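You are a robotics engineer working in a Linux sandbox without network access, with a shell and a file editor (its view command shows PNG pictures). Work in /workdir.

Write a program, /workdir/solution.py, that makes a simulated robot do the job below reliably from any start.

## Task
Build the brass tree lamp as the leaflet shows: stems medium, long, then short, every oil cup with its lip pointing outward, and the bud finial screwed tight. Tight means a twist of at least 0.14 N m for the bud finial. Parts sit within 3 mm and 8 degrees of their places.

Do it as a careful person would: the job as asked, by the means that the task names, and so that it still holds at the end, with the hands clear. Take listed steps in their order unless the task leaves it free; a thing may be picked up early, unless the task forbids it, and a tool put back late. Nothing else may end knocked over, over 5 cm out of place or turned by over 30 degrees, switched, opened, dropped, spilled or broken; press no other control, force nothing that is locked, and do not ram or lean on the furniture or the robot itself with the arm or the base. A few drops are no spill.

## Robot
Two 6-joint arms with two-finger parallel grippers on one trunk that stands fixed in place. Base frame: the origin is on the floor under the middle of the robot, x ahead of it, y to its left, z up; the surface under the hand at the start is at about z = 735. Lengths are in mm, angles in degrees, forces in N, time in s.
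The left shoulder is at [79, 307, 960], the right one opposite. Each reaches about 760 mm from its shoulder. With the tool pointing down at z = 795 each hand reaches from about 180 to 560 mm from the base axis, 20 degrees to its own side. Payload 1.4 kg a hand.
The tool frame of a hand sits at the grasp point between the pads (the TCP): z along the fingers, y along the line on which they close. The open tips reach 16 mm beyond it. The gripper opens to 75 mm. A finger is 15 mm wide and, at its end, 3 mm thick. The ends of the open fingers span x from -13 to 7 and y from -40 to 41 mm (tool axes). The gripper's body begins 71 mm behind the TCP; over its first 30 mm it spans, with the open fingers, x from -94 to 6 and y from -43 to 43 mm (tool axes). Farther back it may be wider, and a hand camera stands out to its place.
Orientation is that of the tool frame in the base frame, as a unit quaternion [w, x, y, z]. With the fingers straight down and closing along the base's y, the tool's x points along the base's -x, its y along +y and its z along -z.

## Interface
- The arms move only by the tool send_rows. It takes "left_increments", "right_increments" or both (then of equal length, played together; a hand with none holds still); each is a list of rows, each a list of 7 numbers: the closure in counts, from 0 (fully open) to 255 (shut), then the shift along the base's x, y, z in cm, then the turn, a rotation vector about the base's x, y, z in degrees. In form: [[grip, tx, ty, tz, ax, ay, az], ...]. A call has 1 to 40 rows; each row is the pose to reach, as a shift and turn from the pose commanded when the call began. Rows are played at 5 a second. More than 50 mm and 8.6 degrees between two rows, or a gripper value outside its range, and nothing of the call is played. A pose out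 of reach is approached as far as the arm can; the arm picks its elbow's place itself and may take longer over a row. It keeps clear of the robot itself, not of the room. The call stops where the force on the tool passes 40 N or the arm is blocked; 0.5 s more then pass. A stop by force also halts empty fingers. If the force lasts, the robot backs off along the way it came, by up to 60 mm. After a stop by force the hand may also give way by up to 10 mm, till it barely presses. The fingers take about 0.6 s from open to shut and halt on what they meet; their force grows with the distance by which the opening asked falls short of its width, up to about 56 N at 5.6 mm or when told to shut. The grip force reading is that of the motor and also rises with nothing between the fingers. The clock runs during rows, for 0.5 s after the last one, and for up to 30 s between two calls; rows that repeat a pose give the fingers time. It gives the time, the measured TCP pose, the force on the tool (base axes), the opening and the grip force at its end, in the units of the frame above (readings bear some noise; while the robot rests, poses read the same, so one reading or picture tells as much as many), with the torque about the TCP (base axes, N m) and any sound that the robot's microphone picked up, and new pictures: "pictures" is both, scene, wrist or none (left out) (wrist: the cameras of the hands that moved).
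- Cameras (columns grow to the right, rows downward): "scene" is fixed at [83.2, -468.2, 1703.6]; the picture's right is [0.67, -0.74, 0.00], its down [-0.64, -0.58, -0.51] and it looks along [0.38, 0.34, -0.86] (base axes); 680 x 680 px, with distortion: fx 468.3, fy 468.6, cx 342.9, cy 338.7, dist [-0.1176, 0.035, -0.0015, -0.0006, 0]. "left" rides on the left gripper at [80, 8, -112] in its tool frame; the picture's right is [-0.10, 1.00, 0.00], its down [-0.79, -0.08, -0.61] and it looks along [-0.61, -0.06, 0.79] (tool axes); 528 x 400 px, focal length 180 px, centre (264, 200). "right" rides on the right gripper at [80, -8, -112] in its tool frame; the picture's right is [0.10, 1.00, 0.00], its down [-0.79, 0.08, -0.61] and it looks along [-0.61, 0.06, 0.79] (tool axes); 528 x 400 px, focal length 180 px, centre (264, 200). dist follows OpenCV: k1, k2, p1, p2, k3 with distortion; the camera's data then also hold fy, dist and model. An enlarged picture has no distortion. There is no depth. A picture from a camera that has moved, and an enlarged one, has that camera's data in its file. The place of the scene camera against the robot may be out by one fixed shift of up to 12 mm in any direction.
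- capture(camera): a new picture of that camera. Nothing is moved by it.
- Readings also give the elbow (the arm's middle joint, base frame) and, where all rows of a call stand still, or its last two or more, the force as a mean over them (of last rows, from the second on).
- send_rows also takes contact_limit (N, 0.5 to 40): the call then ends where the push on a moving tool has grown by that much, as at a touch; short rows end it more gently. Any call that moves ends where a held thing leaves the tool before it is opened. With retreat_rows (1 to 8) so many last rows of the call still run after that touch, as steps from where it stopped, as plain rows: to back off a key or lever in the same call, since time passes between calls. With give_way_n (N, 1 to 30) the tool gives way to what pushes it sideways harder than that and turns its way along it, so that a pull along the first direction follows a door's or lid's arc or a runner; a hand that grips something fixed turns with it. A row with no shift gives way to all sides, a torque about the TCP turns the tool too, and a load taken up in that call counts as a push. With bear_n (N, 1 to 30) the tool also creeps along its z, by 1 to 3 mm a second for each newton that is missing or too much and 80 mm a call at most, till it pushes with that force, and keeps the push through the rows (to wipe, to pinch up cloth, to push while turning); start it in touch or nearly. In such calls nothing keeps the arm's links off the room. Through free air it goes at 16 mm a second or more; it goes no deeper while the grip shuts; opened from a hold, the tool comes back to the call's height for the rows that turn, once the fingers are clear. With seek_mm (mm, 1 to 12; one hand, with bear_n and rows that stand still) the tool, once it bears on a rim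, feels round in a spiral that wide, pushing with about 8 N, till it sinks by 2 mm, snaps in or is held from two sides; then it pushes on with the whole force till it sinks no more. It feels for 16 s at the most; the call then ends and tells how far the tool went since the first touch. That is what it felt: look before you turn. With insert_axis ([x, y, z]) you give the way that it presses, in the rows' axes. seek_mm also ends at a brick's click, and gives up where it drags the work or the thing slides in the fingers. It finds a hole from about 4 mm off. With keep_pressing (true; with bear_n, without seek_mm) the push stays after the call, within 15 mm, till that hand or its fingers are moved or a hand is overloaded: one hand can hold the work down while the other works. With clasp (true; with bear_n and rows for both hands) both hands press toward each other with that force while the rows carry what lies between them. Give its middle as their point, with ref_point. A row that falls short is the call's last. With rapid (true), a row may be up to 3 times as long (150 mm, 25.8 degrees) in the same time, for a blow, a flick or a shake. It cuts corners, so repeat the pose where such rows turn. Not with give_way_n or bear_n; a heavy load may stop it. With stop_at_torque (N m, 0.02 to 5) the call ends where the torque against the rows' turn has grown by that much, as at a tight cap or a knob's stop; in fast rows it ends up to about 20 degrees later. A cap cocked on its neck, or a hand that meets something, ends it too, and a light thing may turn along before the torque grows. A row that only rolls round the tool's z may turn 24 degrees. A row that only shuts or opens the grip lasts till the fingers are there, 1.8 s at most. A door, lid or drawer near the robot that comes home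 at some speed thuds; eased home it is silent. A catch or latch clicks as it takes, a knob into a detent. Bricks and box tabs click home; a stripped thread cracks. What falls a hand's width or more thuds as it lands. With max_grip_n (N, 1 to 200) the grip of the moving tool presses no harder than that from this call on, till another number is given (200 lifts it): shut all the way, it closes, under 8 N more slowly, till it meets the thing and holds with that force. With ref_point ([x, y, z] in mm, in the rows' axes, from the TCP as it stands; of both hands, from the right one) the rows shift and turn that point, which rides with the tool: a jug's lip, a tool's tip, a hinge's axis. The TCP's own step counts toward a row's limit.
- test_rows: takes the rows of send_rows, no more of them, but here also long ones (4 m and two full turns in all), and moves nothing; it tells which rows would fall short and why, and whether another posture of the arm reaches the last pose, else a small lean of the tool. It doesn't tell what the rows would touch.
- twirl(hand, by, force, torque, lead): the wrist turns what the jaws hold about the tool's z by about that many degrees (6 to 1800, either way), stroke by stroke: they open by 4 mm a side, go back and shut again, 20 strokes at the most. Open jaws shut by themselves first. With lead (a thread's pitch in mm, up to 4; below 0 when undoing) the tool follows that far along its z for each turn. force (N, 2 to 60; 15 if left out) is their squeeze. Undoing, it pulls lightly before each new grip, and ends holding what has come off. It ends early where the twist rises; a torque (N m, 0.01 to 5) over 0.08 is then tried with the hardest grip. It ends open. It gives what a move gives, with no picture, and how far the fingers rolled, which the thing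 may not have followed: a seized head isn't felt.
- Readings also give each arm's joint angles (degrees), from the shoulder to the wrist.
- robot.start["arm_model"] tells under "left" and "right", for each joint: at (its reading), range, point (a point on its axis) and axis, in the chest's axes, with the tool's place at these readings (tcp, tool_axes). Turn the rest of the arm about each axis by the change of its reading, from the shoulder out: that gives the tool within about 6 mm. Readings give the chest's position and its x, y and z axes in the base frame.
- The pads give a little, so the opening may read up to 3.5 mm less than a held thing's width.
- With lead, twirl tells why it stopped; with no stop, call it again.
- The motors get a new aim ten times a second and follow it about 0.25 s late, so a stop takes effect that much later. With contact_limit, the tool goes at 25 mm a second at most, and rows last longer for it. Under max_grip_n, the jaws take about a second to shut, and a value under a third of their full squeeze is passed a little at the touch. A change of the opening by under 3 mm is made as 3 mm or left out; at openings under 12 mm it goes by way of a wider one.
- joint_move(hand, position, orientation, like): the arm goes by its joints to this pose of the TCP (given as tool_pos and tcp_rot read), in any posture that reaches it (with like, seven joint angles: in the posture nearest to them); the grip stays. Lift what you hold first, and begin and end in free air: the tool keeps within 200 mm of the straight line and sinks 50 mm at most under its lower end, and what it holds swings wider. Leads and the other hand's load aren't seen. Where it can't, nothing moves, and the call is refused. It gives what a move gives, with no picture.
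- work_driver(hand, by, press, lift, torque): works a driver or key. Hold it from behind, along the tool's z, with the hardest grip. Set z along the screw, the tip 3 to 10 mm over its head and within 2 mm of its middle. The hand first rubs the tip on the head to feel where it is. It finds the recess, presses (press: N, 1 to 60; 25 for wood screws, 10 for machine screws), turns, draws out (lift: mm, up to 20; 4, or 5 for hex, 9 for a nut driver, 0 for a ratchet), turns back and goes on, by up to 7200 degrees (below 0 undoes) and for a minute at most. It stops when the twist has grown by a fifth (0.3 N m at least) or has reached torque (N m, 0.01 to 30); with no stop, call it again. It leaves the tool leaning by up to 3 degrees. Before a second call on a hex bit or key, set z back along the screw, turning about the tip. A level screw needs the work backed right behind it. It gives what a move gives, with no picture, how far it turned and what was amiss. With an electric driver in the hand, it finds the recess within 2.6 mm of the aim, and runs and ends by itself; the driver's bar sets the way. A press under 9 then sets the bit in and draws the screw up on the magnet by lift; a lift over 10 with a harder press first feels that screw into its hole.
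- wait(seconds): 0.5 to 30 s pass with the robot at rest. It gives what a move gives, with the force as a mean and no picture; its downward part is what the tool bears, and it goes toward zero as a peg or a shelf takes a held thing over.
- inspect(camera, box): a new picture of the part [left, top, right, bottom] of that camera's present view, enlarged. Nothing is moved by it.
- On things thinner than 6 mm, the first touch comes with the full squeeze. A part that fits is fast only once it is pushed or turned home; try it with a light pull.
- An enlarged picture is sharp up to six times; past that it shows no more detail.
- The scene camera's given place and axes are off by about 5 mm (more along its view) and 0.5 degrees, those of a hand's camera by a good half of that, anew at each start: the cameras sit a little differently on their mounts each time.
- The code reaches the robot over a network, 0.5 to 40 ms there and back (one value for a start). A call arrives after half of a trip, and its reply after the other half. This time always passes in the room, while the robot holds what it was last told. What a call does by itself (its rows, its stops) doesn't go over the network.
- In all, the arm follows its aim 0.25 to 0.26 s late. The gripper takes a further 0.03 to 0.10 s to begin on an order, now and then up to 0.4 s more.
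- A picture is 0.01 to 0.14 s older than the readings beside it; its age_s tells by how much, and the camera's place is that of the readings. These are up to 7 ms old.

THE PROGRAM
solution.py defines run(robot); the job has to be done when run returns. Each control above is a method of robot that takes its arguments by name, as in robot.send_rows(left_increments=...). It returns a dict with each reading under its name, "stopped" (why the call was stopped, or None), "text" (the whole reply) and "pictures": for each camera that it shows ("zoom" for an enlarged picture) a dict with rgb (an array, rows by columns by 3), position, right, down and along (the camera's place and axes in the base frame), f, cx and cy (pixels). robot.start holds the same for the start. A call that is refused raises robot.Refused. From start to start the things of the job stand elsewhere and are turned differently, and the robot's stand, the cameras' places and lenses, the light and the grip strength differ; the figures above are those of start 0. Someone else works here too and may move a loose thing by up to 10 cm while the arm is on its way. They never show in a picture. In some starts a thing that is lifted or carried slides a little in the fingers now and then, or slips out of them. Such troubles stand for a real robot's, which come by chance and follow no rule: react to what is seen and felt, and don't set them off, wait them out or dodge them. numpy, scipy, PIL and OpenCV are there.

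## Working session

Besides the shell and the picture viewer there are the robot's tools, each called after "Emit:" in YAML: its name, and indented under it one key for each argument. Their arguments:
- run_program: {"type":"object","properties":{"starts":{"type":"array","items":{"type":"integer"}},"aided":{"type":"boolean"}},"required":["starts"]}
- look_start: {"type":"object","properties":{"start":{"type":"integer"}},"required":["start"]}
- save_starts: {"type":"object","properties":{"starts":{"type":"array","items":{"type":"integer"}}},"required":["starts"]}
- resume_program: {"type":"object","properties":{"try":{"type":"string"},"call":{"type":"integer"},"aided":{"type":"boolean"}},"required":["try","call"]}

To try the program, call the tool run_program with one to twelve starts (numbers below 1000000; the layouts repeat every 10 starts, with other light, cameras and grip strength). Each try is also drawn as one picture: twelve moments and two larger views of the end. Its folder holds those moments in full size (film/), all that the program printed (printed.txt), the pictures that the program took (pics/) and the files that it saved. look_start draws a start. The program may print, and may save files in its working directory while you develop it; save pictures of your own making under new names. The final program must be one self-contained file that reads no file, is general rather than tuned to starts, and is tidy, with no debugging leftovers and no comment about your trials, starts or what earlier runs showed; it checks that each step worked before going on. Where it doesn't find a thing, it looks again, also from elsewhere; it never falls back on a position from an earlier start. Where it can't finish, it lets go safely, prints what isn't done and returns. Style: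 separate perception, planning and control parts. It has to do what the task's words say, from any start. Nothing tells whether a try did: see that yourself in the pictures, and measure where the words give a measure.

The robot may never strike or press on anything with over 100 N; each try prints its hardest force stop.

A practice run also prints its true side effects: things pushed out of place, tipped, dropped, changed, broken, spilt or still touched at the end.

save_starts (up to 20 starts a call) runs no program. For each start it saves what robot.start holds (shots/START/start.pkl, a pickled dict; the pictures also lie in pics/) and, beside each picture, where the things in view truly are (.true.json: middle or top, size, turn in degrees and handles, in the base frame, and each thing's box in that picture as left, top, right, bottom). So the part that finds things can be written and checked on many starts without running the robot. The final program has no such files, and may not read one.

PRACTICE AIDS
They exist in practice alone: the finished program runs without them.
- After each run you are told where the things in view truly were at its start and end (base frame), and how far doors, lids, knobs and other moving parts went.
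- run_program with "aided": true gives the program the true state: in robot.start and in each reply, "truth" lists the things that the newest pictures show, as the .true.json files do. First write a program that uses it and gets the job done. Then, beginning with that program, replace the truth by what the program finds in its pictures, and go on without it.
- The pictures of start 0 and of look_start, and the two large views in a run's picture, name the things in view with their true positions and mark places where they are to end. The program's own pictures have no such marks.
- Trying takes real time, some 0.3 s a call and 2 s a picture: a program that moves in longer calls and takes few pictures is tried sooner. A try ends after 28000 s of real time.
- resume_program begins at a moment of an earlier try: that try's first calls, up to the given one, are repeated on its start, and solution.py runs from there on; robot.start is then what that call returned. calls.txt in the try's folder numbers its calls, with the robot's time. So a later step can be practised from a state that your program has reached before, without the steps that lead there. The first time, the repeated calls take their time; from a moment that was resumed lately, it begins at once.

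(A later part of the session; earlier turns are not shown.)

```bash
cd /workdir && cat dev/src/e_control.py dev/src/f_job.py
```

```text
# ======================================================================================
# Control: one arm with its gripper and camera
# ======================================================================================

ROWS_PER_SECOND = 5
WRIST_STIFFNESS = 0.14  # N m for each degree by which the hand trails its aim


class Setback(Exception):
    """A step did not work out; the job looks again and goes on from what it finds."""


def camera_pose(shot):
    axes = np.array([shot["right"], shot["down"], shot["along"]]).T
    return make_pose(Rotation.from_matrix(axes).as_matrix(), shot["position"])


class Arm:
    """Plays paths of joints as rows, works the gripper and takes pictures."""

    def __init__(self, robot, side):
        self.robot, self.side, self.reply = robot, side, robot.start
        self.commanded = self.read_pose
        self.read_mount = invert(self.commanded) @ camera_pose(robot.start["pictures"][side])
        shoulder = np.r_[robot.start["arm_model"][side]["point"][0][:2], robot.start["chest position"][2]]
        self.model = ArmModel(shoulder, self.read_mount)
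        self.closure, self.squeeze = 0.0, 200.0
        self.held = self.in_hand = self.taken_from = None

    def reading(self, name):
        return np.asarray(self.reply[f"{self.side}_{name}"], float)

    @property
    def read_pose(self):
        return make_pose(Rotation.from_quat(np.roll(self.reading("tcp_rot"), -1)).as_matrix(), self.reading("tool_pos"))

    @property
    def joints(self):
        return self.model.read_joints(self.read_pose)

    @property
    def aim(self):
        return self.model.read_joints(self.commanded)

    @property
    def tool(self):
        return self.model.tool(self.joints)

    @property
    def opening(self):
        return float(self.reading("gripper_width"))

    @property
    def load(self):
        """The held part, where it is thought to be."""
        return Body.of(self.held, self.tool @ self.in_hand)

    def shells(self, joints):
        shells = self.model.shells(joints, self.opening)
        return shells + [(shells[0][0] @ self.in_hand, self.held.shell)] if self.held else shells

    @property
    def lag(self):
        """The twist from the aim to the tool. The joints are soft, so it tells of loads and touches."""
        return twist_between(self.commanded, self.read_pose)

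    @property
    def twist(self):
        """The torque against a clockwise turn: the mean of the rough measures that motors and soft wrist give."""
        return (self.reading("moment")[2] + WRIST_STIFFNESS * self.lag[2]) / 2

    def play(self, rows_of_joints, **options):
        """Sends one row for each posture; gives why the robot stopped early, or None."""
        poses = self.model.read_pose(np.asarray(rows_of_joints))
        for first in range(0, len(poses), 40):
            batch = poses[first:first + 40]
            twists = twist_between(self.commanded, batch)
            rows = np.c_[np.full(len(twists), self.closure), twists[:, 3:] / 10, twists[:, :3]]
            try:
                self.reply = self.robot.send_rows(**{f"{self.side}_increments": rows.tolist()}, pictures="none",
                                                  max_grip_n=self.squeeze, **options)
            except self.robot.Refused as refusal:
                raise Setback(f"the robot refused a move: {refusal}") from refusal
            stopped = self.reply["stopped"] or ("out of reach" if "out of reach" in self.reply["text"] else None)
            self.commanded = self.read_pose if stopped else batch[-1]
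            if self.held and (self.opening < 10 or "left the tool" in (stopped or "")):
                kind, self.held = self.held, None
                raise Setback(f"the {kind.name} slipped out of the fingers")
            if stopped:
                return stopped
        return None

    def trust_reading(self):
        """In free air, empty and with no joint at its end, a lag means that the arm aims elsewhere than reckoned."""
        size = max(norm(self.lag[3:]) / 2.8, norm(self.lag[:3]) / 0.9)
        if not self.held and size > 1 and self.model.leeway(self.aim) > 8:
            self.commanded = nudge(self.commanded, min(0.8, 1.6 / size) * self.lag)

    def follow(self, path, speed=170.0, **options):
        """Moves along a path of joints at that speed (mm/s), easing in and out."""
        dense = np.vstack([np.linspace(a, b, int(np.abs(a - b).max()) + 2) for a, b in zip(path, path[1:])])
        poses = self.model.read_pose(dense)
        steps = twist_between(poses[:-1], poses[1:])
        turns = np.maximum(norm(steps[:, :3]), np.abs(np.diff(dense, axis=0)).max(1) * 0.8)
        effort = np.r_[0, np.cumsum(np.maximum(norm(steps[:, 3:]) * ROWS_PER_SECOND / speed, turns / 7.8) + 1e-9)]
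        count = int(effort[-1]) + 2
        pace = np.minimum(np.minimum(np.arange(count) + 0.5, np.arange(count)[::-1] + 0.5), 1.0)
        marks = np.cumsum(pace) / pace.sum() * effort[-1]
        return self.play(np.stack([np.interp(marks, effort, column) for column in dense.T], 1), **options)

    def _move_through(self, path, speed, **options):
        if self.model.leeway(path).min() < min(self.model.leeway(path[0]), 0) - 0.5:
            raise Setback("a pose is out of reach")
        return self.follow(path, speed, **options)

    def aim_at(self, tool, speed, **options):
        """Moves the aim of the tool to a pose in a straight line."""
        return self._move_through(straight_path(self.model, self.model.tool(self.aim), tool), speed, **options)

    def slide(self, tool, speed=90.0, **options):
        """Moves the tool to a pose in a straight line; the arm's droop under a load is made up for."""
        droop = twist_between(self.model.tool(self.aim), self.tool) if self.held else np.zeros(6)
        return self.aim_at(nudge(tool, -droop), speed, **options)

    def shift_aim(self, twist, speed):
        return self.aim_at(nudge(self.model.tool(self.aim), twist), speed)

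    def push(self, way, speed):
        """Moves the aim along a way; gives how far the tool came along it."""
        start = self.tool
        self.shift_aim(np.r_[0, 0, 0, way], speed)
        return (self.tool - start)[:3, 3] @ way / norm(way)

    def swing(self, point, angle, sink=0.0, **options):
        """Turns the aim about the upright line through the point, and lowers it on the way."""
        shares = np.linspace(0, 1, int(abs(angle) / 3) + 2)
        tools = shift(0.0, 0.0, -sink * shares) @ turn_about(point, angle * shares) @ self.model.tool(self.aim)
        return self._move_through(self.model.joints_for(tools), 90.0, **options)

    def relax(self):
        """Hands the load over to what it rests on, so that the hand will not spring up when it opens."""
        self.aim_at(self.tool, 25.0)
        if norm(self.lag[3:]) > 2:
            self.aim_at(self.tool, 25.0)

    def set_opening(self, opening):
        """The fingers go to this opening during the next move."""
        self.closure = float(np.clip(255 * (1 - opening / MAX_OPENING), 0, 255))

    def open(self, opening):
        self.set_opening(opening)
        self.held = None
        self.play([self.aim] * 2)

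    def shut(self, squeeze):
        self.closure, self.squeeze = 255.0, squeeze
        self.play([self.aim] * 3)

    def shoot(self, window=None):
        """A picture of the whole view or of a window in it, as (rgb, focal length, centre, joints)."""
        if window is None:
            shot = self.robot.capture(camera=self.side)["pictures"][self.side]
        else:
            shot = self.robot.inspect(camera=self.side, box=[int(edge) for edge in window])["pictures"]["zoom"]
        joints = self.model.read_joints(camera_pose(shot) @ invert(self.read_mount))
        return np.asarray(shot["rgb"]), shot["f"], (shot["cx"] - 0.5, shot["cy"] - 0.5), joints


# ======================================================================================
# The job: looking, handling and building
# ======================================================================================

VIEW_SIZE, VIEW_FOCAL = np.array([528, 400]), 180.0
CARRY_SQUEEZE = 25.0
SCREW_SQUEEZE = 45.0
SCREW_OPENING = 44.0
SEATING_TORQUE = 0.15
AIMED_TWIST, LEAST_TWIST = 0.30, 0.21
MOST_STROKES = 40
MOST_TRIES = 20
TRAVEL_FLOOR = 800.0
ROOMY_WAYS = [(45.0, 0), (30.0, 0)]
TIGHT_WAYS = [(30.0, 40), (20.0, 40), (12.0, 60)]
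PARTS_BOARD_LOOKS = [(-30, -90, -15), (-30, 70, 20), (-120, 0, 0)]
WORK_BOARD_LOOKS = [(-70, 60, -10), (-50, -130, 20), (70, -150, -15), (100, -20, -25), (90, 110, 20)]
HOVER_GAP = 10.0
BOARDS_APART = 560.0
POSTURE_SPREAD = (0.6, 0.6, 0.6, 4, 4, 4)
IN_HAND_SPREAD = (3, 3, 3, 1.5, 1.5, 1.5)


class Workshop:
    """Both arms and the scene: moves the arms through free air and keeps the scene up to date."""

    def __init__(self, robot):
        self.arms = self.builder, self.helper = Arm(robot, "right"), Arm(robot, "left")
        self.scene = Scene()
        self.last_seen = np.array([480.0, 0.0, BOARD_Z])
        self.false_alarms = []

    def other(self, arm):
        return self.helper if arm is self.builder else self.builder

    @property
    def loads(self):
        return [arm.load for arm in self.arms if arm.held]

    def brass(self, *but):
        """All the brass that is known, but for these bodies."""
        return [body for body in self.scene.lamp + self.scene.loose if body not in but]

    def missing(self):
        """The kinds of the parts whose places are not known."""
        kinds = list(KIT)
        for body in self.scene.fitted + self.scene.loose + self.loads:
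            kinds.remove(body.kind)
        return kinds

    def lose(self, part):
        """Notes that a loose part has to be looked for again."""
        self.scene.loose.remove(part)
        self.last_seen = part.middle

    def other_clusters(self, arm):
        other = self.other(arm)
        return [clustered(np.vstack([apply(pose, shell.points) for pose, shell in other.shells(other.joints)]), 60.0)]

    def follow_free_way(self, arm, goal, attempts):
        """Takes the arm to a posture, if one of the attempts (room, scatter) finds a way; tells whether one did."""
        for room, scatter in attempts:
            obstacles = self.scene.obstacles(floor=TRAVEL_FLOOR - room / 2, others=self.other_clusters(arm))
            path = plan_travel(arm.model, obstacles, arm.aim, goal, arm.shells, room, scatter)
            if path is not None:
                stopped = arm.follow(path)
                if stopped:
                    raise Setback(f"the {arm.side} arm stopped on its way: {stopped}")
                arm.trust_reading()
                return True
        return False

    def reaches(self, arm, goal, beside_other=False):
        """The same, with the other arm making way if it has to, unless the arm is to work beside it."""
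        if arm.model.leeway(goal) < 0:
            return False
        room = Obstacles([], self.other_clusters(arm)[0]).clearance(arm.shells(goal[None]), 60.0)[0]
        if room < 60 and not beside_other:
            self.park(self.other(arm))
        if self.follow_free_way(arm, goal, ROOMY_WAYS):
            return True
        if not beside_other:
            self.park(self.other(arm))
        return self.follow_free_way(arm, goal, TIGHT_WAYS)

    def travel(self, arm, tool):
        if not self.reaches(arm, arm.model.joints_for(tool)):
            raise Setback(f"no free way for the {arm.side} arm")

    def park(self, arm):
        goal = np.array([15.0 if arm is self.helper else -25.0, -15, 95, 65, 0, 0])
        if np.abs(arm.aim - goal).max() > 3:
            self.follow_free_way(arm, goal, ROOMY_WAYS + TIGHT_WAYS)

    def withdraw(self, arm):
        """Backs the open hand off what it has let go."""
        arm.slide(shift(clear_way(arm.model, self.scene.obstacles(), arm.tool, arm.opening)) @ arm.tool)

    def view(self, arm, target, azimuth, pitch, distance, roll=None, beside_other=False):
        """Brings the arm's camera to bear on the target; tells whether it could."""
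        others = self.other_clusters(arm) if beside_other else []
        toward = (arm.model.shoulder - self.other(arm).model.shoulder)[:3, 3] / 20
        obstacles = self.scene.obstacles(floor=TRAVEL_FLOOR + 15, others=others + [other + toward for other in others])
        goal = plan_view(arm.model, obstacles, arm.aim, target, azimuth, pitch, distance, roll)
        return goal is not None and self.reaches(arm, goal, beside_other)

    def picture(self, arm, points=None, spread=FIXED):
        """A picture that frames the points, or of the whole view."""
        window = None
        if points is not None:
            local = apply(invert(arm.model.camera(arm.joints)), points)
            pixels = (VIEW_SIZE / 2 + VIEW_FOCAL * local[:, :2] / np.maximum(local[:, 2:], 20)).clip(0, VIEW_SIZE)
            size = np.round(VIEW_SIZE * np.clip(((np.ptp(pixels, axis=0) + 24) / VIEW_SIZE).max(), 0.25, 0.6))
            corner = np.round((pixels.max(0) + pixels.min(0) - size) / 2).clip(0, VIEW_SIZE - size)
            window = np.r_[corner, corner + size]
        rgb, focal, centre, joints = arm.shoot(window)
        other = self.other(arm)
        hand = [item for item in hand_shells(arm.model.tool(joints), arm.opening) if item[1] is not CAMERA]
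        return Picture(rgb, focal, centre, Body([], arm.model.camera(joints), spread),
                       hand, other.model.shells(other.joints, other.opening), self.scene.ledges, joints)

    def find_mount(self, arm):
        """Measures where the camera sits against the fingers."""
        best = 0.0
        for y, azimuth in ((-40, 0), (-100, -30), (40, 30)):
            tool = shift(300, arm.model.shoulder[1, 3] + y, 900) @ tool_attitude(azimuth, -12.0)
            self.travel(arm, tool)
            rgb, focal, centre, _ = arm.shoot((172, 140, 356, 280))
            picture = Picture(rgb, focal, centre, Body([], arm.read_mount, (0.2, 0.2, 0.2, 3, 3, 3)))
            match = find_mount(picture, arm.opening)
            if match > best:
                best, arm.model.mount = match, picture.eye.pose
            if best > 0.8:
                break

    def learn_posture(self, arm, board=None):
        """Measures where the arm's camera truly is, against the boards and the foot, and refines its model.

        board: one that is to be searched for first, because the model may still be far out. Gives the picture.
        """
        picture = self.picture(arm, spread=(2.5, 2.5, 2.5, 15, 15, 15) if board else POSTURE_SPREAD)
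        if board:
            found = find_board(picture, 2 * board.pieces[0].max(0)[:2], board.pose[1, 3])
            if found is None:
                return picture
            picture.eye.pose = board.pose @ invert(found) @ picture.eye.pose
        scene = self.scene
        marks = scene.boards + [Body.of(FOOT, foot.pose, (0, 0, 0, 1.5, 1.5, 0)) for foot in scene.lamp[:1]]
        reaches = (10, 8, 6, 4, 3, 2, 2) if board else (4, 3, 2, 2)
        fit([picture], marks, reaches, scene.fitted + scene.loose + self.loads)
        match = max(mark.match for mark in marks)
        picture.doubtful = 0 < match < 0.5
        if match > 0.55:
            arm.model.learn(picture.joints, picture.eye.pose, picture.eye.covariance)
        if scene.foot and arm is self.builder and marks[0].match > 0.6:
            self.follow_foot(picture, marks[-1])
        return picture

    def follow_foot(self, picture, seen):
        """The foot is loose: moves the lamp toward where the foot is seen, and seeks it if it is not in its place."""
        scene = self.scene
        if seen.match > 0.6:
            scene.move_lamp((seen.pose - scene.foot.pose)[:3, 3] / 2)
        elif picture.clear_view(scene.foot, scene.fitted + self.loads) > 0.5:
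            seen, _ = seek_foot(picture.loosened(0.0), scene.foot.pose, 110, scene.fitted)
            log('FOOT sought %.2f' % seen.match, (seen.pose - scene.foot.pose)[:3, 3])  #dbg
            if seen.match > 0.7:
                scene.move_lamp((seen.pose - scene.foot.pose)[:3, 3])

    def mind_strays(self, picture):
        """Notes brass that no known part accounts for, so that the arms keep off it till it is examined."""
        scene = self.scene
        unseen = picture.mask([scene.leaflet]) | picture.screened()
        unseen |= cv2.dilate(picture.mask(self.brass() + self.loads), np.ones((15, 15), np.uint8))
        for blob in brass_blobs(picture, unseen, [], scene.zone):
            log('STRAY', blob.spot, 'area %.0f cut %.1f scale %.2f' % (blob.area, blob.cut, blob.scale))  #dbg
            noted = [stray.mean(0) for stray in scene.strays] + self.false_alarms
            steep = angle_between(picture.eye.pose[:3, 3] - blob.spot, UP) < 62
            new = all(norm((blob.spot - spot)[:2]) > 35 for spot in noted)
            if steep and new and blob.area > 600 and blob.scale > 0.55:
                points = np.vstack([picture.on_plane(blob.pixels, BOARD_Z + height) for height in (5, 15, 25)])
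                scene.strays.append(thinned(points, 6.0))
                show('stray', picture, self.brass())  #dbg

    def examine_strays(self):
        while self.scene.strays:
            spot = self.scene.strays[-1].mean(0)
            if not self.examine(spot, 150):
                self.false_alarms.append(spot)
            self.scene.strays.pop()

    def measure_board(self, size, near_y, aim_y, eye_spread):
        """Finds a board for the first time, against the one that is known already, if any."""
        for azimuth, pitch in ((0, 25), (20, 25), (-20, 25), (0, 40)):
            if self.view(self.builder, np.array([480.0, aim_y, BOARD_Z]), azimuth, pitch, 430, 0):
                picture = self.picture(self.builder, spread=eye_spread)
                found = find_board(picture, size, near_y)
                if found is not None:
                    boards = [board_body(size, found, (0, 0, 4, 20, 20, 0))] + self.scene.boards
                    fit([picture], boards, (12, 10, 8, 6, 4, 3, 2, 2), self.scene.lamp)
                    if min(board.match for board in boards) > 0.5:
                        return board_body(size, boards[0].pose)
        raise Setback("a board is not to be seen")

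    def calibrate(self, arm, board):
        """Looks at the board from several sides, to learn how far the arm's readings are out."""
        for azimuth, pitch, distance, roll in ((0, 25, 430, 0), (-30, 35, 420, 45), (-25, 50, 380, -30),
                                               (0, 55, 400, 0), (30, 50, 380, 30), (35, 30, 420, -45)):
            if self.view(arm, board.pose[:3, 3], azimuth, pitch, distance, roll):
                self.learn_posture(arm, board)
        if len(arm.model.sightings) < 4:
            raise Setback(f"the {arm.side} camera does not see its board well")

    def find_foot(self):
        """Finds the lamp foot on the work board, or finds it again."""
        scene, arm = self.scene, self.builder
        start = scene.foot.pose if scene.foot else scene.work_board.pose @ shift(0, 50, 0)
        for azimuth in (0, -30, 30):
            if self.view(arm, start[:3, 3], azimuth, 40, 400):
                foot, clutter = seek_foot(self.picture(arm), start, 110, scene.fitted)
                fit([self.picture(arm, foot.points)], [foot], (8, 5, 3, 3), clutter)
                if foot.match > 0.55:
                    scene.foot = scene.foot or Body.of(FOOT, foot.pose)
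                    scene.move_lamp((foot.pose - scene.foot.pose)[:3, 3])
                    return
        raise Setback("the lamp foot is not to be seen")

    def get_bearings(self):
        scene, builder, helper = self.scene, self.builder, self.helper
        scene.work_board = scene.parts_board = scene.foot = None
        self.find_mount(builder)
        self.find_mount(helper)
        y = builder.model.shoulder[1, 3]
        scene.work_board = self.measure_board(WORK_BOARD, y, y, (2, 2, 0.5, 5, 5, 12))
        self.calibrate(builder, scene.work_board)
        self.find_foot()
        self.park(helper)
        y = scene.work_board.pose[1, 3]
        scene.parts_board = self.measure_board(PARTS_BOARD, y + BOARDS_APART, y + BOARDS_APART / 2, POSTURE_SPREAD)
        self.calibrate(helper, scene.parts_board)

    def identify(self, *picture_sets):
        """Looks for the parts that are missing, in sets of pictures that show different places."""
        scene, wanted, findings = self.scene, self.missing(), []
        if not wanted:
            return []
        for pictures in picture_sets:
            known = self.brass() + self.loads + [bodies[0] for bodies in findings]
            findings += find_parts(pictures, wanted, known, [scene.leaflet], scene.support, scene.zone)
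        found = assign_kinds(findings, wanted)
        scene.loose += found
        [show('find', p, found, scene.lamp) for ps in picture_sets for p in ps]  #dbg
        [log('  found', b.kind.name, b.middle, 'tilt %.0f yaw %.0f match %.2f' % (tilt_of(b.pose), bearing(b.pose[:3, 0]), b.match)) for b in found]  #dbg
        return found

    def arm_for(self, point):
        return self.helper if point[1] > self.scene.parts_board.pose[1, 3] - 230 else self.builder

    def glance(self, point, azimuth, pitch, distance, radius):
        """A picture, if one can be had, of what lies within the radius round a point."""
        arm = self.arm_for(point)
        if not self.view(arm, point, bearing(point - arm.model.shoulder[:3, 3]) + azimuth, pitch, distance):
            return []
        return [] if self.learn_posture(arm).doubtful else [self.picture(arm, ring(radius, 0, 12) + point)]

    def survey(self):
        """Looks over both boards and round them, and takes stock afresh."""
        scene, picture_sets = self.scene, []
        for board, looks in ((scene.parts_board, PARTS_BOARD_LOOKS), (scene.work_board, WORK_BOARD_LOOKS)):
            picture_sets.append([])
            for x, y, azimuth in looks:
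                picture_sets[-1] += self.glance((board.pose @ shift(x, y, 0))[:3, 3], azimuth, 22, 340, 150)
        scene.loose = []
        self.identify(*picture_sets)

    def examine(self, point, radius):
        """Looks afresh, from two sides, at what lies round a point; gives the parts that it newly finds."""
        sides = CHANCE.uniform(-15, 15) + np.array([-35, 35])
        pictures = [picture for azimuth in sides for picture in self.glance(point, azimuth, 28, 170 + radius, radius)]
        self.forget_absent(pictures)
        return self.identify(pictures)

    def confirm(self, part):
        """Looks closely at a part that was found from afar."""
        self.scene.loose.remove(part)
        self.examine(part.middle, part.kind.radius + 20)
        if part.kind in self.missing() and all(norm(part.middle - other.middle) > 22 for other in self.scene.loose):
            self.scene.loose.append(part)

    def forget_absent(self, pictures):
        """Drops the loose parts that the pictures show not to be in their places."""
        for part in list(self.scene.loose):
            others = self.brass(part) + self.loads
            views = [picture for picture in pictures if picture.clear_view(part, others) > 0.7]
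            if views and max(measured(view, part, 8, resting_spread(part.pose), others).match for view in views) < 0.45:
                self.scene.loose.remove(part)

    def search(self, kind):
        """Looks where a part was last seen, then farther and farther off, till none of that kind is missing."""
        near = np.r_[self.last_seen[:2], BOARD_Z]
        spots = apply(self.scene.work_board.pose, box((-130, 90), np.arange(-260, 700, 170), [0]))
        for spot in [near] + sorted(spots, key=lambda spot: norm(spot - near)):
            if kind in self.missing():
                for part in self.examine(spot, 150):
                    if part in self.scene.loose:
                        self.confirm(part)
```

```bash
cd /workdir && sed -n 276,310p dev/src/g_build.py; cat dev/src/d_planning.py
```

```text
                        [hover_height(socket)]) is None:
            raise Setback("the cup does not sit well in the fingers")
        self.unchecked = crown, Body.of(CUP, socket)
        depth = SOCKET_RIM - SOCKET_FLOOR + 6
        seen = self.insert(crown, shift(0, 0, depth) @ place, depth, 2.7)
        back = wrap(bearing(scene.seat(crown.kind)[:3, 0]) - bearing(seen.pose[:3, 0]), 360 / crown.kind.folds)
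        back = np.clip(back, -20, 20) if abs(back) > 2.2 else 0.0
        log('crown back', back)  #dbg
        if back:
            builder.swing(seen.pose[:3, 3], back)
        scene.move_crown(crown, (turn("z", back) @ seen.pose)[:3, :3])
        self.unchecked[1].pose = crown.pose @ place
        self.release()

    def sightings(self, base, part, from_here):
        """The poses of a part on the lamp, measured against its base, from one side after the other."""
        builder, place = self.builder, invert(base.pose) @ part.pose
        outward = bearing(part.middle - builder.model.shoulder[:3, 3])
        for azimuth in [None] * from_here + [0, 45, -45]:
            if azimuth is not None:
                self.side_view = False
                if not self.shop.view(builder, part.middle, outward + azimuth, 35 if part.kind is CUP else 50, 190):
                    continue
            seen, under = self.sight(base, place, part)
            log('CHECK', part.kind.name, '%.2f %.2f' % (seen.match, under.match), twist_between(place, invert(under.pose) @ seen.pose), 'base', twist_between(base.pose, under.pose))  #dbg
            if seen.match > 0.55:
                yield base.pose @ invert(under.pose) @ seen.pose if under.match > 0.5 else seen.pose

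    def check(self, base, part, from_here=True):
        """Tells whether a fitted part sits well. One that does not counts as loose or, if unseen, as missing."""
        scene, pose = self.scene, None
        for pose in self.sightings(base, part, from_here):
            if sits_well(part, pose):
                if part.kind.reach:
                    scene.move_crown(part, pose[:3, :3])
# ======================================================================================
# Planning: the work place, grasps, moves, views and paths
# ======================================================================================

CLEAR_ENOUGH = 14.0
LEAST_ROOM = -1.0
HOVER_Z = 850.0
STOP_COST = 7.0
CHANCE = np.random.default_rng(0)
GRIP_POINT = np.array([-3.0, 0.0, 7.5])
SHALLOW_GRIP_POINT = np.array([-2.0, 0.0, 11.0])
AROUND = np.arange(0.0, 360.0, 10.0)
LEANS = np.array([8, 16, 24, 32, 39, 45, 51, 55.5, 57, 60, 66, 74, 82])
LEVEL_GRIPS = tool_attitude(AROUND[::2, None], np.arange(-50, 60, 6.0)).reshape(-1, 4, 4)
PITCHES = np.concatenate([np.r_[-90, -LEANS[::-1], 0, LEANS] + half for half in (0, 180)])


class Obstacles:
    """What an arm has to stay clear of: convex solids, and clusters of points on smaller things."""

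    def __init__(self, solids, clusters):
        self.solids, self.clusters = solids, clusters
        self.centres = (clusters.max(1) + clusters.min(1)) / 2
        self.radii = norm(clusters - self.centres[:, None]).max(1)

    def clearance(self, shells, enough=CLEAR_ENOUGH):
        """The least distance, up to enough, for each of many postures given as (poses, Shell) pairs."""
        least = np.full(len(shells[0][0]), enough)
        for poses, shell in shells:
            live = np.flatnonzero(least > -5)
            middles, radius = apply(poses[live], shell.middle[None])[:, 0], shell.radius + enough
            for solid in self.solids:
                rows = live[solid.distance(middles) < radius]
                least[rows] = np.minimum(least[rows], solid.distance(apply(poses[rows], shell.points)).min(1))
            rows, columns = np.nonzero((cdist(middles, self.centres) < radius + self.radii) & (least[live, None] > -5))
            rows = live[rows]
            local = ((self.centres[columns] - poses[rows, :3, 3])[:, None] @ poses[rows, :3, :3])[:, 0]
            for solid in shell.solids:
                near = solid.distance(local) - self.radii[columns] < least[rows]
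                frames = poses[rows[near]]
                points = (self.clusters[columns[near]] - frames[:, None, :3, 3]) @ frames[:, :3, :3]
                np.minimum.at(least, rows[near], solid.distance(points).min(1))
        return least

    def blocking(self, eyes, target):
        """How many clusters lie on the line of sight from each eye to the target."""
        rays, offsets = eyes - target, self.centres - target
        along = rays / norm(rays)[:, None] @ offsets.T
        across = np.sqrt(np.maximum(norm(offsets) ** 2 - along ** 2, 0))
        return ((along > 35) & (along < norm(rays)[:, None]) & (across < self.radii + 8)).sum(1)


class Scene:
    """What is known of the work place."""

    def __init__(self):
        self.work_board = self.parts_board = self.foot = None
        self.loose, self.fitted = [], []
        self.strays, self.failed_grasps = [], []

    @property
    def boards(self):
        return [board for board in (self.work_board, self.parts_board) if board is not None]

    @property
    def lamp(self):
        return [self.foot] + self.fitted if self.foot else []

    @property
    def pegs(self):
        return apply(self.work_board.pose, np.c_[PEGS, np.zeros(len(PEGS))])

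    @property
    def zone(self):
        """Where loose parts can be."""
        return Convex(apply(self.work_board.pose, box((-260, 235), (-380, 765), (-60, 100))))

    @property
    def leaflet(self):
        return Body([np.vstack([box([x], (-235, 235), [z]) for x, z in ((122, -12), (122, 40), (235, 290))])],
                    self.parts_board.pose)

    @property
    def ledges(self):
        """The boards as solids that hide what lies on the table behind them."""
        return [Convex(apply(board.pose, np.vstack([board.pieces[0] - depth * UP for depth in (1.5, 20)])))
                for board in self.boards]

    @property
    def basket(self):
        """The solid round what stands beside the parts board."""
        return Convex(apply(self.work_board.pose, box((-260, 300), (750, 1200), (-100, 100))))

    @property
    def easel(self):
        """The solid round the place where the leaflet stands."""
        return Convex(apply(self.work_board.pose, np.vstack([box((x, 300), (330, 770), [z])
                                                             for x, z in ((116, -15), (215, 290))])))

    def edge_distance(self, point):
        """How far the point lies outside the nearest board; negative over one."""
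        gaps = np.array([np.abs(apply(invert(board.pose), point[None])[0]) - board.pieces[0].max(0)
                         for board in self.boards])[:, :2]
        return (norm(np.maximum(gaps, 0)) + np.minimum(gaps.max(1), 0)).min()

    def support(self, point):
        return BOARD_Z if self.edge_distance(point) < 0 else TABLE_Z

    def settled(self, part):
        """A copy of the part that rests exactly on the table or a board, if it is that near to one."""
        gap = part.points[:, 2].min() - self.support(part.middle)
        return Body.of(part.kind, shift(0, 0, -gap * (abs(gap) < 6)) @ part.pose)

    def furniture(self, floor):
        """Solids for the table (filled up to the floor height), the robot's stand and all round the boards."""
        pieces = [box((-500, 1500), (-1500, 1500), (0, floor)), box((-500, 165), (-700, 700), (0, 900))]
        pieces += [box((-100, 140), (y - 55, y + 55), (0, 1010)) for y in (-300, 300)]
        pieces += [apply(board.pose, np.vstack([board.pieces[0], board.pieces[0] - 50 * UP])) for board in self.boards]
        if self.foot is None:
            pieces.append(box((370, 1500), (-1500, 1500), (0, 1000)))
        else:
            behind = box((232, 900), (-1000, 1500), (-100, 300))
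            pieces += [apply(self.work_board.pose, behind), self.easel.corners, self.basket.corners]
        return [Convex(piece) for piece in pieces]

    def obstacles(self, without=None, floor=TABLE_Z, others=()):
        clusters = [CUP.clusters[:0], *others, *map(clustered, self.strays)]
        clusters += [apply(body.pose, body.kind.clusters) for body in self.lamp + self.loose if body is not without]
        if self.work_board is not None:
            clusters += [clustered(np.vstack([ring(3.5, z, 4) for z in (4, 8, 12)])) + peg for peg in self.pegs]
        return Obstacles(self.furniture(floor), np.concatenate(clusters))

    def finished(self):
        """The scene as it would be with the whole lamp built, and the loose parts still where they are."""
        scene = copy.copy(self)
        scene.fitted = [Body.of(kind, self.seat(kind)) for kind in STACK]
        scene.fitted += [Body.of(CUP, socket) for crown in scene.fitted for socket in sockets_of(crown)]
        return scene

    def on_rod(self, kind):
        return next((body for body in self.fitted if body.kind is kind), None)

    def near_rod(self, point, distance=30.0):
        return self.foot is not None and norm((point - self.foot.pose[:3, 3])[:2]) < distance

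    def round_rod(self, part):
        """Whether the rod goes through a part that is held."""
        return self.near_rod(part.middle) and part.pose[2, 3] < self.foot.pose[2, 3] + ROD_HEIGHT

    def cups_on(self, crown):
        """The cup in each of the crown's sockets, or None."""
        cups = [body for body in self.fitted if body.kind is CUP]
        return [next((cup for cup in cups if norm((cup.pose - socket)[:3, 3]) < 20), None)
                for socket in sockets_of(crown)]

    def move_lamp(self, way):
        for body in self.lamp:
            body.pose = shift(way) @ body.pose

    def move_crown(self, crown, rotation):
        """Gives the crown another attitude; its cups go with it."""
        change = make_pose(rotation, crown.pose[:3, 3]) @ invert(crown.pose)
        for body in filter(None, [*self.cups_on(crown), crown]):
            body.pose = change @ body.pose

    def seat(self, kind):
        """Where a part of the stack belongs on the rod."""
        height = COLLAR_HEIGHT + sum(below.height for below in STACK[:STACK.index(kind)])
        return self.foot.pose @ shift(0, 0, height) @ turn("z", CROWN_YAW.get(kind, 0.0))


def sockets_of(crown):
    """The poses of a crown's cups, each with its lip outward."""
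    count = crown.kind.folds if crown.kind.reach else 0
    return [crown.pose @ turn("z", 360.0 * k / count) @ shift(crown.kind.reach, 0, SOCKET_FLOOR) for k in range(count)]


def sits_well(part, pose):
    """Whether a part that is measured at the pose is in its place on the lamp."""
    error = twist_between(part.pose, pose)
    if part.kind is CUP:
        return norm(error[:2]) < 6 and abs(error[2]) < 4.5 and norm(error[3:5]) < 4 and -7 < error[5] < 3.5
    return norm(error[3:5]) < 7 and abs(error[5]) < 6


class Grasps:
    """All the grasps of one kind of part, as a table of tool poses in the part's frame.

    Rows go round the part's axis. Columns pitch the hand against that axis; the last two take the part by its ends.
    The medium stem goes farthest down the rod, and is held nearer the tips so that the rod passes the hand's body.
    """

    def __init__(self, kind):
        self.kind = kind
        across = shift(0, 0, kind.grip_height) @ tool_attitude(0.0, PITCHES)
        by_ends = shift(kind.middle) @ tool_attitude(0.0, 90.0) @ turn("z", [90.0, -90.0])
        point = SHALLOW_GRIP_POINT if kind is MEDIUM else GRIP_POINT
        self.poses = turn("z", AROUND)[:, None] @ np.concatenate([across, by_ends]) @ shift(-point)
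        self.widths = np.tile(np.r_[[kind.grip_width] * len(PITCHES), kind.height, kind.height], (len(AROUND), 1))
        self.openings = np.minimum(self.widths + 15, MAX_OPENING)
        extras = Obstacles([], kind.extra_clusters)
        room = np.min([extras.clearance(hand_shells(self.poses.reshape(-1, 4, 4), openings.ravel()))
                       for openings in (self.openings, self.widths)], 0)
        self.costs = crowding_cost(room).reshape(self.widths.shape) / 2
        self.costs[:, -2:] += 4 if 90 in kind.tilts else np.inf

    def merged(self, costs):
        """Each grasp's least cost among those that the part's symmetry makes equal to it."""
        if self.kind.reversible:
            across = np.roll(costs[:, :-2], len(PITCHES) // 2, 1)
            costs = np.minimum(costs, np.hstack([across, costs[:, :-3:-1]]))
        folds = self.kind.folds or len(AROUND)
        return np.tile(costs.reshape(folds, -1, costs.shape[1]).min(0), (folds, 1))


def hover_height(pose):
    """The height at which the hand waits over a part at this pose."""
    return max(HOVER_Z, pose[2, 3] + 65)


def grip_z(tools):
    return apply(tools, GRIP_POINT[None])[..., 0, 2]


def raised(tools, height):
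    """The tool poses lifted till their grip points are at that height at least."""
    return shift(0.0, 0.0, np.maximum(height - grip_z(tools), 0)) @ tools


def crowding_cost(clearance, least=LEAST_ROOM):
    room = np.maximum(clearance - least, 0)
    return np.where(room > 0, 60 / (room + 2) - 60 / (CLEAR_ENOUGH - least + 2), np.inf)


@functools.cache
def grasps_of(kind):
    return Grasps(kind)


def tool_costs(model, obstacles, tools, openings, heights, least_room=LEAST_ROOM):
    """How awkward each tool pose is, the way up through the heights (of the grip point) included."""
    heights = (0, *heights, min(heights) - 22, min(heights) - 44, min(heights) - 66)
    joints = np.array([model.joints_for(raised(tools, height)) for height in heights])
    leeway = model.leeway(joints).min(0)
    room = np.where(leeway > least_room + 3, CLEAR_ENOUGH, least_room)
    for level in joints:
        live = room > least_room
        room[live] = np.minimum(room[live], obstacles.clearance(model.shells(level[live], openings[live])))
    posture = np.nan_to_num((joints[0, :, 4] / 60) ** 2 + (joints[0, :, 5] / 120) ** 2)
    return crowding_cost(room, least_room) + 12 / np.clip(leeway, 0.5, 15) + posture + 8 * np.abs(tools[:, 2, 1])


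def grasp_costs(model, obstacles, kind, pose, heights=None, slant=np.eye(4)):
    """The table of costs for holding a part at that pose with each of its grasps.

    A cup is hard to measure from the side, so grasps that bring the camera low cost more for it.
    """
    grasps = grasps_of(kind)
    tools = pose @ grasps.poses @ slant
    live = np.isfinite(grasps.costs).any(0) & (np.abs(tools[..., 2, 1]) < 0.55) & (tools[..., 2, 2] < 0.1)
    costs = np.full(live.shape, np.inf)
    costs[live] = tool_costs(model, obstacles, tools[live], grasps.openings[live], heights or [hover_height(pose)])
    grazing = np.degrees(np.arcsin(-tools[..., 2, 0].clip(-1, 0))) - 33
    return costs + 0.3 * np.maximum(grazing, 0) * (kind is CUP)


def fitting_costs(model, obstacles, kind, pose, heights):
    """The same for fitting a part. Grasps from which the camera cannot look under it cost more."""
    camera_rise = (pose @ grasps_of(kind).poses)[..., 2, 0]
< truncated lines 305-327 >
...r yaw in (-24, -16, -10, 10, 16, 24):
                consider(abs(yaw) / 2, yaw)
    rows, columns = np.indices(grasps.costs.shape)
    return np.min(tables, 0), np.array(holds)[np.argmin(tables, 0), rows, columns]


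class Move:
    """One arm takes the part with a grasp, and carries it to a stop on the way or, with none, to its goal.

    falls: the part is meant to tip over when it is let go at the stop.
    """

    def __init__(self, arm, part, grasp, index, cost, stop, falls=False):
        grasps = grasps_of(part.kind)
        self.arm, self.part, self.grasp, self.cost, self.stop, self.falls = arm, part, grasp, cost, stop, falls
        self.width, self.opening = grasps.widths[index], grasps.openings[index]


def free_spots(scene, obstacles, kind, arms, margin, slack=0.0):
    """Places, well apart, with level room for a part, less the slack; those handy for all the arms come first."""
    table_end = scene.work_board.pose[1, 3] - TABLE_END
    spots = box(np.arange(280, 560, 12.0), np.arange(table_end + kind.radius + 60, 300, 12.0), [BOARD_Z])
    room = (cdist(spots[:, :2], obstacles.centres[:, :2]) - obstacles.radii / 2).min(1)
    room = np.minimum(room, scene.easel.distance(spots) + 7) - kind.radius
    reach = cdist(spots[:, :2], [arm.model.shoulder[:2, 3] for arm in arms])
    awkward = (((reach - 390) / 90) ** 2).max(1) - np.minimum(room, 90) / 25
    chosen = []
    for index in np.argsort(awkward):
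        spot, edge = spots[index], scene.edge_distance(spots[index])
        level = edge < -margin or edge > kind.radius + 8
        if room[index] > 15 - slack and level and all(norm(spot - other) > 70 for other in chosen):
            chosen.append(spot)
            yield np.r_[spot[:2], scene.support(spot)]


def resting_at(kind, attitudes, spot):
    """The poses in which a part, turned like the attitudes, rests with its middle over the spot."""
    centred = shift(-apply(attitudes, kind.middle[None])[..., 0, :]) @ attitudes
    return shift(spot - UP * apply(centred, kind.corners)[..., 2:].min(-2)) @ centred


def nearest_equal(kind, pose, actual):
    """Of the poses that the part's symmetry makes equal to this one, the nearest to the actual pose."""
    equals = kind.equals(pose)
    return equals[np.argmin(norm(twist_between(actual, equals)))]


def upright_stops(scene, obstacles, part, arms):
    """Stops at which the part stands, as (pose, {arm: table of costs}). A crown's arms may reach between things."""
    kind, merged = part.kind, grasps_of(part.kind).merged
    around = Obstacles([scene.easel], obstacles.clusters)
    spots = list(itertools.islice(free_spots(scene, obstacles, kind, arms, 20, kind.reach / 4), 12))
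    for spot in spots[:2] + [spot for spot in spots[2:] if spot[2] == BOARD_Z][:2]:
        tables = {arm: grasp_costs(arm.model, obstacles, kind, shift(spot)) for arm in arms}
        poses = shift(spot) @ turn("z", AROUND[:len(AROUND) // kind.folds if kind.folds else 1])
        for row in np.flatnonzero(around.clearance([(poses, kind.shell)]) > (12 if kind.reach else 5)):
            yield poses[row], {arm: merged(np.roll(tables[arm], -row, 0)) for arm in arms}


def lying_stops(scene, obstacles, part, arms):
    """Stops at which the part lies as it does now, or flat if it is round, but in a better place and direction."""
    kind, merged = part.kind, grasps_of(part.kind).merged
    attitude = part.pose if kind.folds else aligned(part.pose, heading(bearing(part.pose[:3, 2])))
    for spot in itertools.islice(free_spots(scene, obstacles, kind, arms, 40), 1):
        outward = bearing(spot - arms[-1].model.shoulder[:3, 3]) - bearing(part.pose[:3, 2])
        for angle in np.arange(0, 180 if kind.reversible else 360, 45):
            pose = resting_at(kind, turn("z", outward + angle) @ attitude, spot)
            yield pose, {arm: merged(grasp_costs(arm.model, obstacles, kind, pose)) for arm in arms}


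def plan_dropping(scene, part, picks, holds):
    """The cheapest move that lets a part go just over a free spot, as nearly on its foot or its side as may be.

    So a cup that is upside down, or a part that leans on something, comes to lie in a way that can be worked with.
    """
    kind, obstacles, moves = part.kind, scene.finished().obstacles(part), []
    for arm, costs in picks.items():
        spots = list(itertools.islice(free_spots(scene, obstacles, kind, [arm], 50), 2))
        bests = [(row, column) for column in range(costs.shape[1]) for row in np.argsort(costs[:, column])[:3]]
        for index, spot, fall in itertools.product(bests, spots, (2, 12)):
            grasp, opening = holds[arm][index], grasps_of(kind).openings[index]
            attitudes = LEVEL_GRIPS @ invert(grasp)
            if kind is CUP:
                attitudes = attitudes[(tilt_of(attitudes) < 104) & (attitudes[:, 2, 0] > -0.3)]
            if np.isfinite(costs[index]) and len(attitudes):
                poses = resting_at(kind, attitudes, spot + fall * UP)
                askew = tilt_of(poses) if kind.folds else np.abs(tilt_of(poses) - 90)
                total = tool_costs(arm.model, obstacles, poses @ grasp, np.full(len(poses), opening), [HOVER_Z])
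                total += askew / 4 + costs[index] + fall / 2
                moves.append(Move(arm, part, grasp, index, total.min(), poses[np.argmin(total)], falls=True))
    return min((move for move in moves if np.isfinite(move.cost)), key=lambda move: move.cost, default=None)


def plan_move(scene, part, goal_costs, builder, helper, early=False):
    """The first move of the cheapest chain of moves to a goal at which the builder's grasps cost so much.

    early: the part is to wait at a stop that stays within reach when the lamp is built.
    """
    kind, grasps = part.kind, grasps_of(part.kind)
    arms = [builder] if part.middle[1] < scene.parts_board.pose[1, 3] - 330 else [builder, helper]
    picks, holds = {}, {}
    for arm in arms:
        picks[arm], holds[arm] = picking_costs(arm.model, scene, part)
        tools = part.pose @ holds[arm]
        cameras = (raised(tools, hover_height(part.pose)) @ arm.model.mount)[..., :3, 3]
        picks[arm] += 15 * scene.basket.hides(part.middle, cameras.reshape(-1, 3)).reshape(cameras.shape[:-1])
        for failed in scene.failed_grasps:
            difference = tools - failed
            picks[arm] += 8 * ((norm(difference[..., :3, :3]).sum(-1) < 0.9) & (norm(difference[..., :3, 3]) < 30))
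    if kind is CUP and tilt_of(part.pose) > 120:
        return plan_dropping(scene, part, picks, holds)
    never = np.full(goal_costs.shape, np.inf)
    to_goal = {builder: grasps.merged(goal_costs), helper: never}
    by_stops = {arm: never for arm in arms}
    next_stop = {arm: np.zeros(goal_costs.shape, int) for arm in arms}
    stops, least = [], min(pick.min() for pick in picks.values()) + goal_costs.min()

    def cheapest():
        moves = []
        for arm in arms:
            for ahead in [by_stops[arm]] + ([] if early else [to_goal[arm]]):
                costs = picks[arm] + ahead
                index = np.unravel_index(np.argmin(costs), costs.shape)
                if np.isfinite(costs[index]):
                    stop = stops[next_stop[arm][index]][0] if ahead is by_stops[arm] else None
                    moves.append(Move(arm, part, holds[arm][index], index, costs[index], stop))
        return min(moves, key=lambda move: move.cost, default=None)

    for more_stops in (upright_stops, lying_stops)[:2 if tilt_of(part.pose) > 30 else 1]:
        move = cheapest()
        if move is not None and move.cost <= least + STOP_COST * (2 if stops else 1):
            break
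        stops += more_stops(scene, (scene.finished() if early else scene).obstacles(part), part, arms)
        for _, (number, (pose, tables)) in itertools.product(range(2), enumerate(stops)):
            rest = min((tables[arm] + grasps.costs + np.minimum(to_goal[arm], by_stops[arm])).min() for arm in arms)
            for arm in arms:
                costs = tables[arm] + rest + STOP_COST * (1 if tilt_of(pose) < 1 else 1.5)
                next_stop[arm][costs < by_stops[arm]] = number
                by_stops[arm] = np.minimum(by_stops[arm], costs)
    return cheapest() or (plan_dropping(scene, part, picks, holds) if tilt_of(part.pose) > 5 else None)


def plan_clearing(scene, part, builder, helper):
    """A move that takes away the nearest neighbour of a part which the hands cannot get at."""
    near = [other for other in scene.loose if 0 < norm(other.middle - part.middle) < other.kind.radius + 130]
    moves = (plan_move(scene, other, np.zeros(grasps_of(other.kind).costs.shape), builder, helper, early=True)
             for other in sorted(near, key=lambda other: norm(other.middle - part.middle)))
    return next(filter(None, moves), None)


def best_placing(model, obstacles, poses, in_hand, opening, heights=(HOVER_Z,)):
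    """Of several poses for a held part, the one that the arm reaches best; None if it reaches none."""
    tools = poses @ invert(in_hand)
    costs = tool_costs(model, obstacles, tools, np.full(len(tools), opening), heights, least_room=-2.5)
    return poses[np.argmin(costs)] if np.isfinite(costs.min()) else None


def turning_range(model, obstacles, tool, point, opening):
    """The least and the greatest angle by which the hand can swing about the upright line through the point."""
    angles = np.arange(-180, 181, 3.0)
    joints = model.joints_for(turn_about(point, angles) @ tool)
    free = model.leeway(joints) > 3
    free[free] = obstacles.clearance(model.shells(joints[free], opening)) > 1
    barred = np.r_[-183, angles[~free], 183]
    return min(barred[barred <= 0].max() + 3, 0), max(barred[barred >= 0].min() - 3, 0)


def plan_screwing(model, obstacles, finial, opening):
    """The tool pose on the standing finial from which the hand can swing the farthest, both ways together."""
    point = finial.pose[:3, 3] + FINIAL.grip_height * UP
    pitches = np.array([12, 16, 20, 24, 28, 34, 42.0])
    tools = shift(point) @ tool_attitude(bearing(point - model.shoulder[:3, 3]), pitches) @ shift(-GRIP_POINT)
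    return max(tools, key=lambda tool: np.ptp(turning_range(model, obstacles, tool, point, opening)))


def plan_view(model, obstacles, joints, target, azimuth, pitch, distance, roll=None):
    """Joints that show the target in the camera's free field, seen as nearly as may be from that way and distance."""
    grid = np.array(list(itertools.product((0, 15, -15, 30, -30, 50, -50, 75, -75), (0, 10, -10, 20, -20, 35),
                                           (1, 0.8, 1.25, 1.6), (0, 30, -30, 60, -60, 90, -90), (10, 22))))
    side, rise, stretch, spin, aim = grid.T
    rays = tool_attitude(azimuth + side, pitch + rise)
    tools = (shift(target) @ rays @ shift(0.0, 0.0, -distance * stretch) @ turn("z", spin + (roll or 0))
             @ turn("y", aim) @ shift(-model.mount[:3, 3]))
    options = model.joints_for(tools)
    costs = ((side / 25) ** 2 + (rise / 14) ** 2 + (np.log(stretch) / 0.3) ** 2
             + (spin / (80 if roll is None else 25)) ** 2 + np.nan_to_num(np.abs(options - joints).max(1)) / 100)
    ranked = [i for i in np.argsort(costs) if model.leeway(options[i]) > 4]
    for batch in np.array_split(ranked, len(ranked) // 100 + 1):
        if len(batch):
            room = obstacles.clearance(model.shells(options[batch], MAX_OPENING))
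            total = costs[batch] + obstacles.blocking(model.camera(options[batch])[:, :3, 3], target) / 2
            if room.max() >= CLEAR_ENOUGH:
                return options[batch[np.argmin(np.where(room >= CLEAR_ENOUGH, total, np.inf))]]
    return None


def straight_path(model, start, end, step=5.0):
    """Joints along the straight way between two tool poses."""
    twist = twist_between(start, end)
    shares = np.linspace(0, 1, int(max(norm(twist[3:]), 4 * norm(twist[:3])) / step) + 2)
    return model.joints_for(np.array([nudge(start, twist * share) for share in shares]))


def clear_way(model, obstacles, tool, opening):
    """The shift by which an open hand best gets clear of what is between its fingers; zero if it reaches none."""
    back, level = -tool[:3, 2], -heading(bearing(tool[:3, 1]) - 90)
    ways = [60 * back, 60 * UP + 30 * back, 45 * UP, 45 * UP + 45 * level, 20 * UP + 60 * level]
    paths = [straight_path(model, tool, shift(way) @ tool) for way in ways]
    options = [(round(obstacles.clearance(model.shells(path, opening)).clip(-3, 6).mean(), 1), way)
               for way, path in zip(ways, paths) if model.leeway(path[1:]).min() > 1]
    return max(options, key=lambda option: option[0], default=(0, np.zeros(3)))[1]


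def via_postures(model, end):
    """Postures through which the arm may come to, or leave, the end of a path."""
    tool = model.tool(end)
    backed = [model.joints_for(shift(way) @ tool)
              for way in (50 * UP, 110 * UP, 200 * UP, -60 * tool[:3, 2], -130 * tool[:3, 2])]
    folded = [np.r_[end[0], lean, elbow, wrist, end[4:] * share]
              for lean, elbow, wrist in ((-10, 85, 55), (-15, 110, 70), (-25, 80, 45)) for share in (1, 0)]
    aside = [posture + [swing, 0, 0, 0, 0, 0] for posture in (end, backed[0], *backed[3:]) for swing in (-14, 14)]
    return backed + folded + aside


def plan_travel(model, obstacles, start, goal, shells, room, scatter=0):
    """A path of joints that keeps that much room, less near its ends; None if there is no way.

    shells(joints) tells the solids of the arm and of what it holds.
    scatter: how many postures are drawn by chance round each end, besides the usual ones.
    """
    nodes = [node for end in (start, goal) for node in via_postures(model, end)]
    nodes += [end + CHANCE.normal(size=6) * spread for end in (start, goal) for spread in np.linspace(4, 25, scatter)]
    nodes = np.array([node for node in nodes if model.leeway(node) > 2])
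    nodes = [start, goal, *nodes[obstacles.clearance(shells(nodes), room) > min(room, 30) / 3]]
    ends = model.tool(np.array([start, goal]))[:, :3, 3]
    room_at_ends = obstacles.clearance(shells(np.array([start, goal])), room)

    def is_free(a, b):
        joints = np.linspace(a, b, int(np.abs(a - b).max() / 2) + 2)
        wanted = (room_at_ends + cdist(model.tool(joints)[:, :3, 3], ends) * room / 250).min(1)
        return (obstacles.clearance(shells(joints), room) > np.minimum(wanted, room) - 2).all()

    queue, done = [(0.0, 0.0, [0])], set()
    while queue:
        _, length, route = heapq.heappop(queue)
        last = route[-1]
        if last in done or (last != 0 and not is_free(nodes[route[-2]], nodes[last])):
            continue
        if last == 1:
            return np.array([nodes[i] for i in route])
        done.add(last)
        for i in set(range(len(nodes))) - done:
            longer = length + np.abs(nodes[i] - nodes[last]).max() + 5
            heapq.heappush(queue, (longer + np.abs(nodes[i] - goal).max(), longer, route + [i]))
    return None
```

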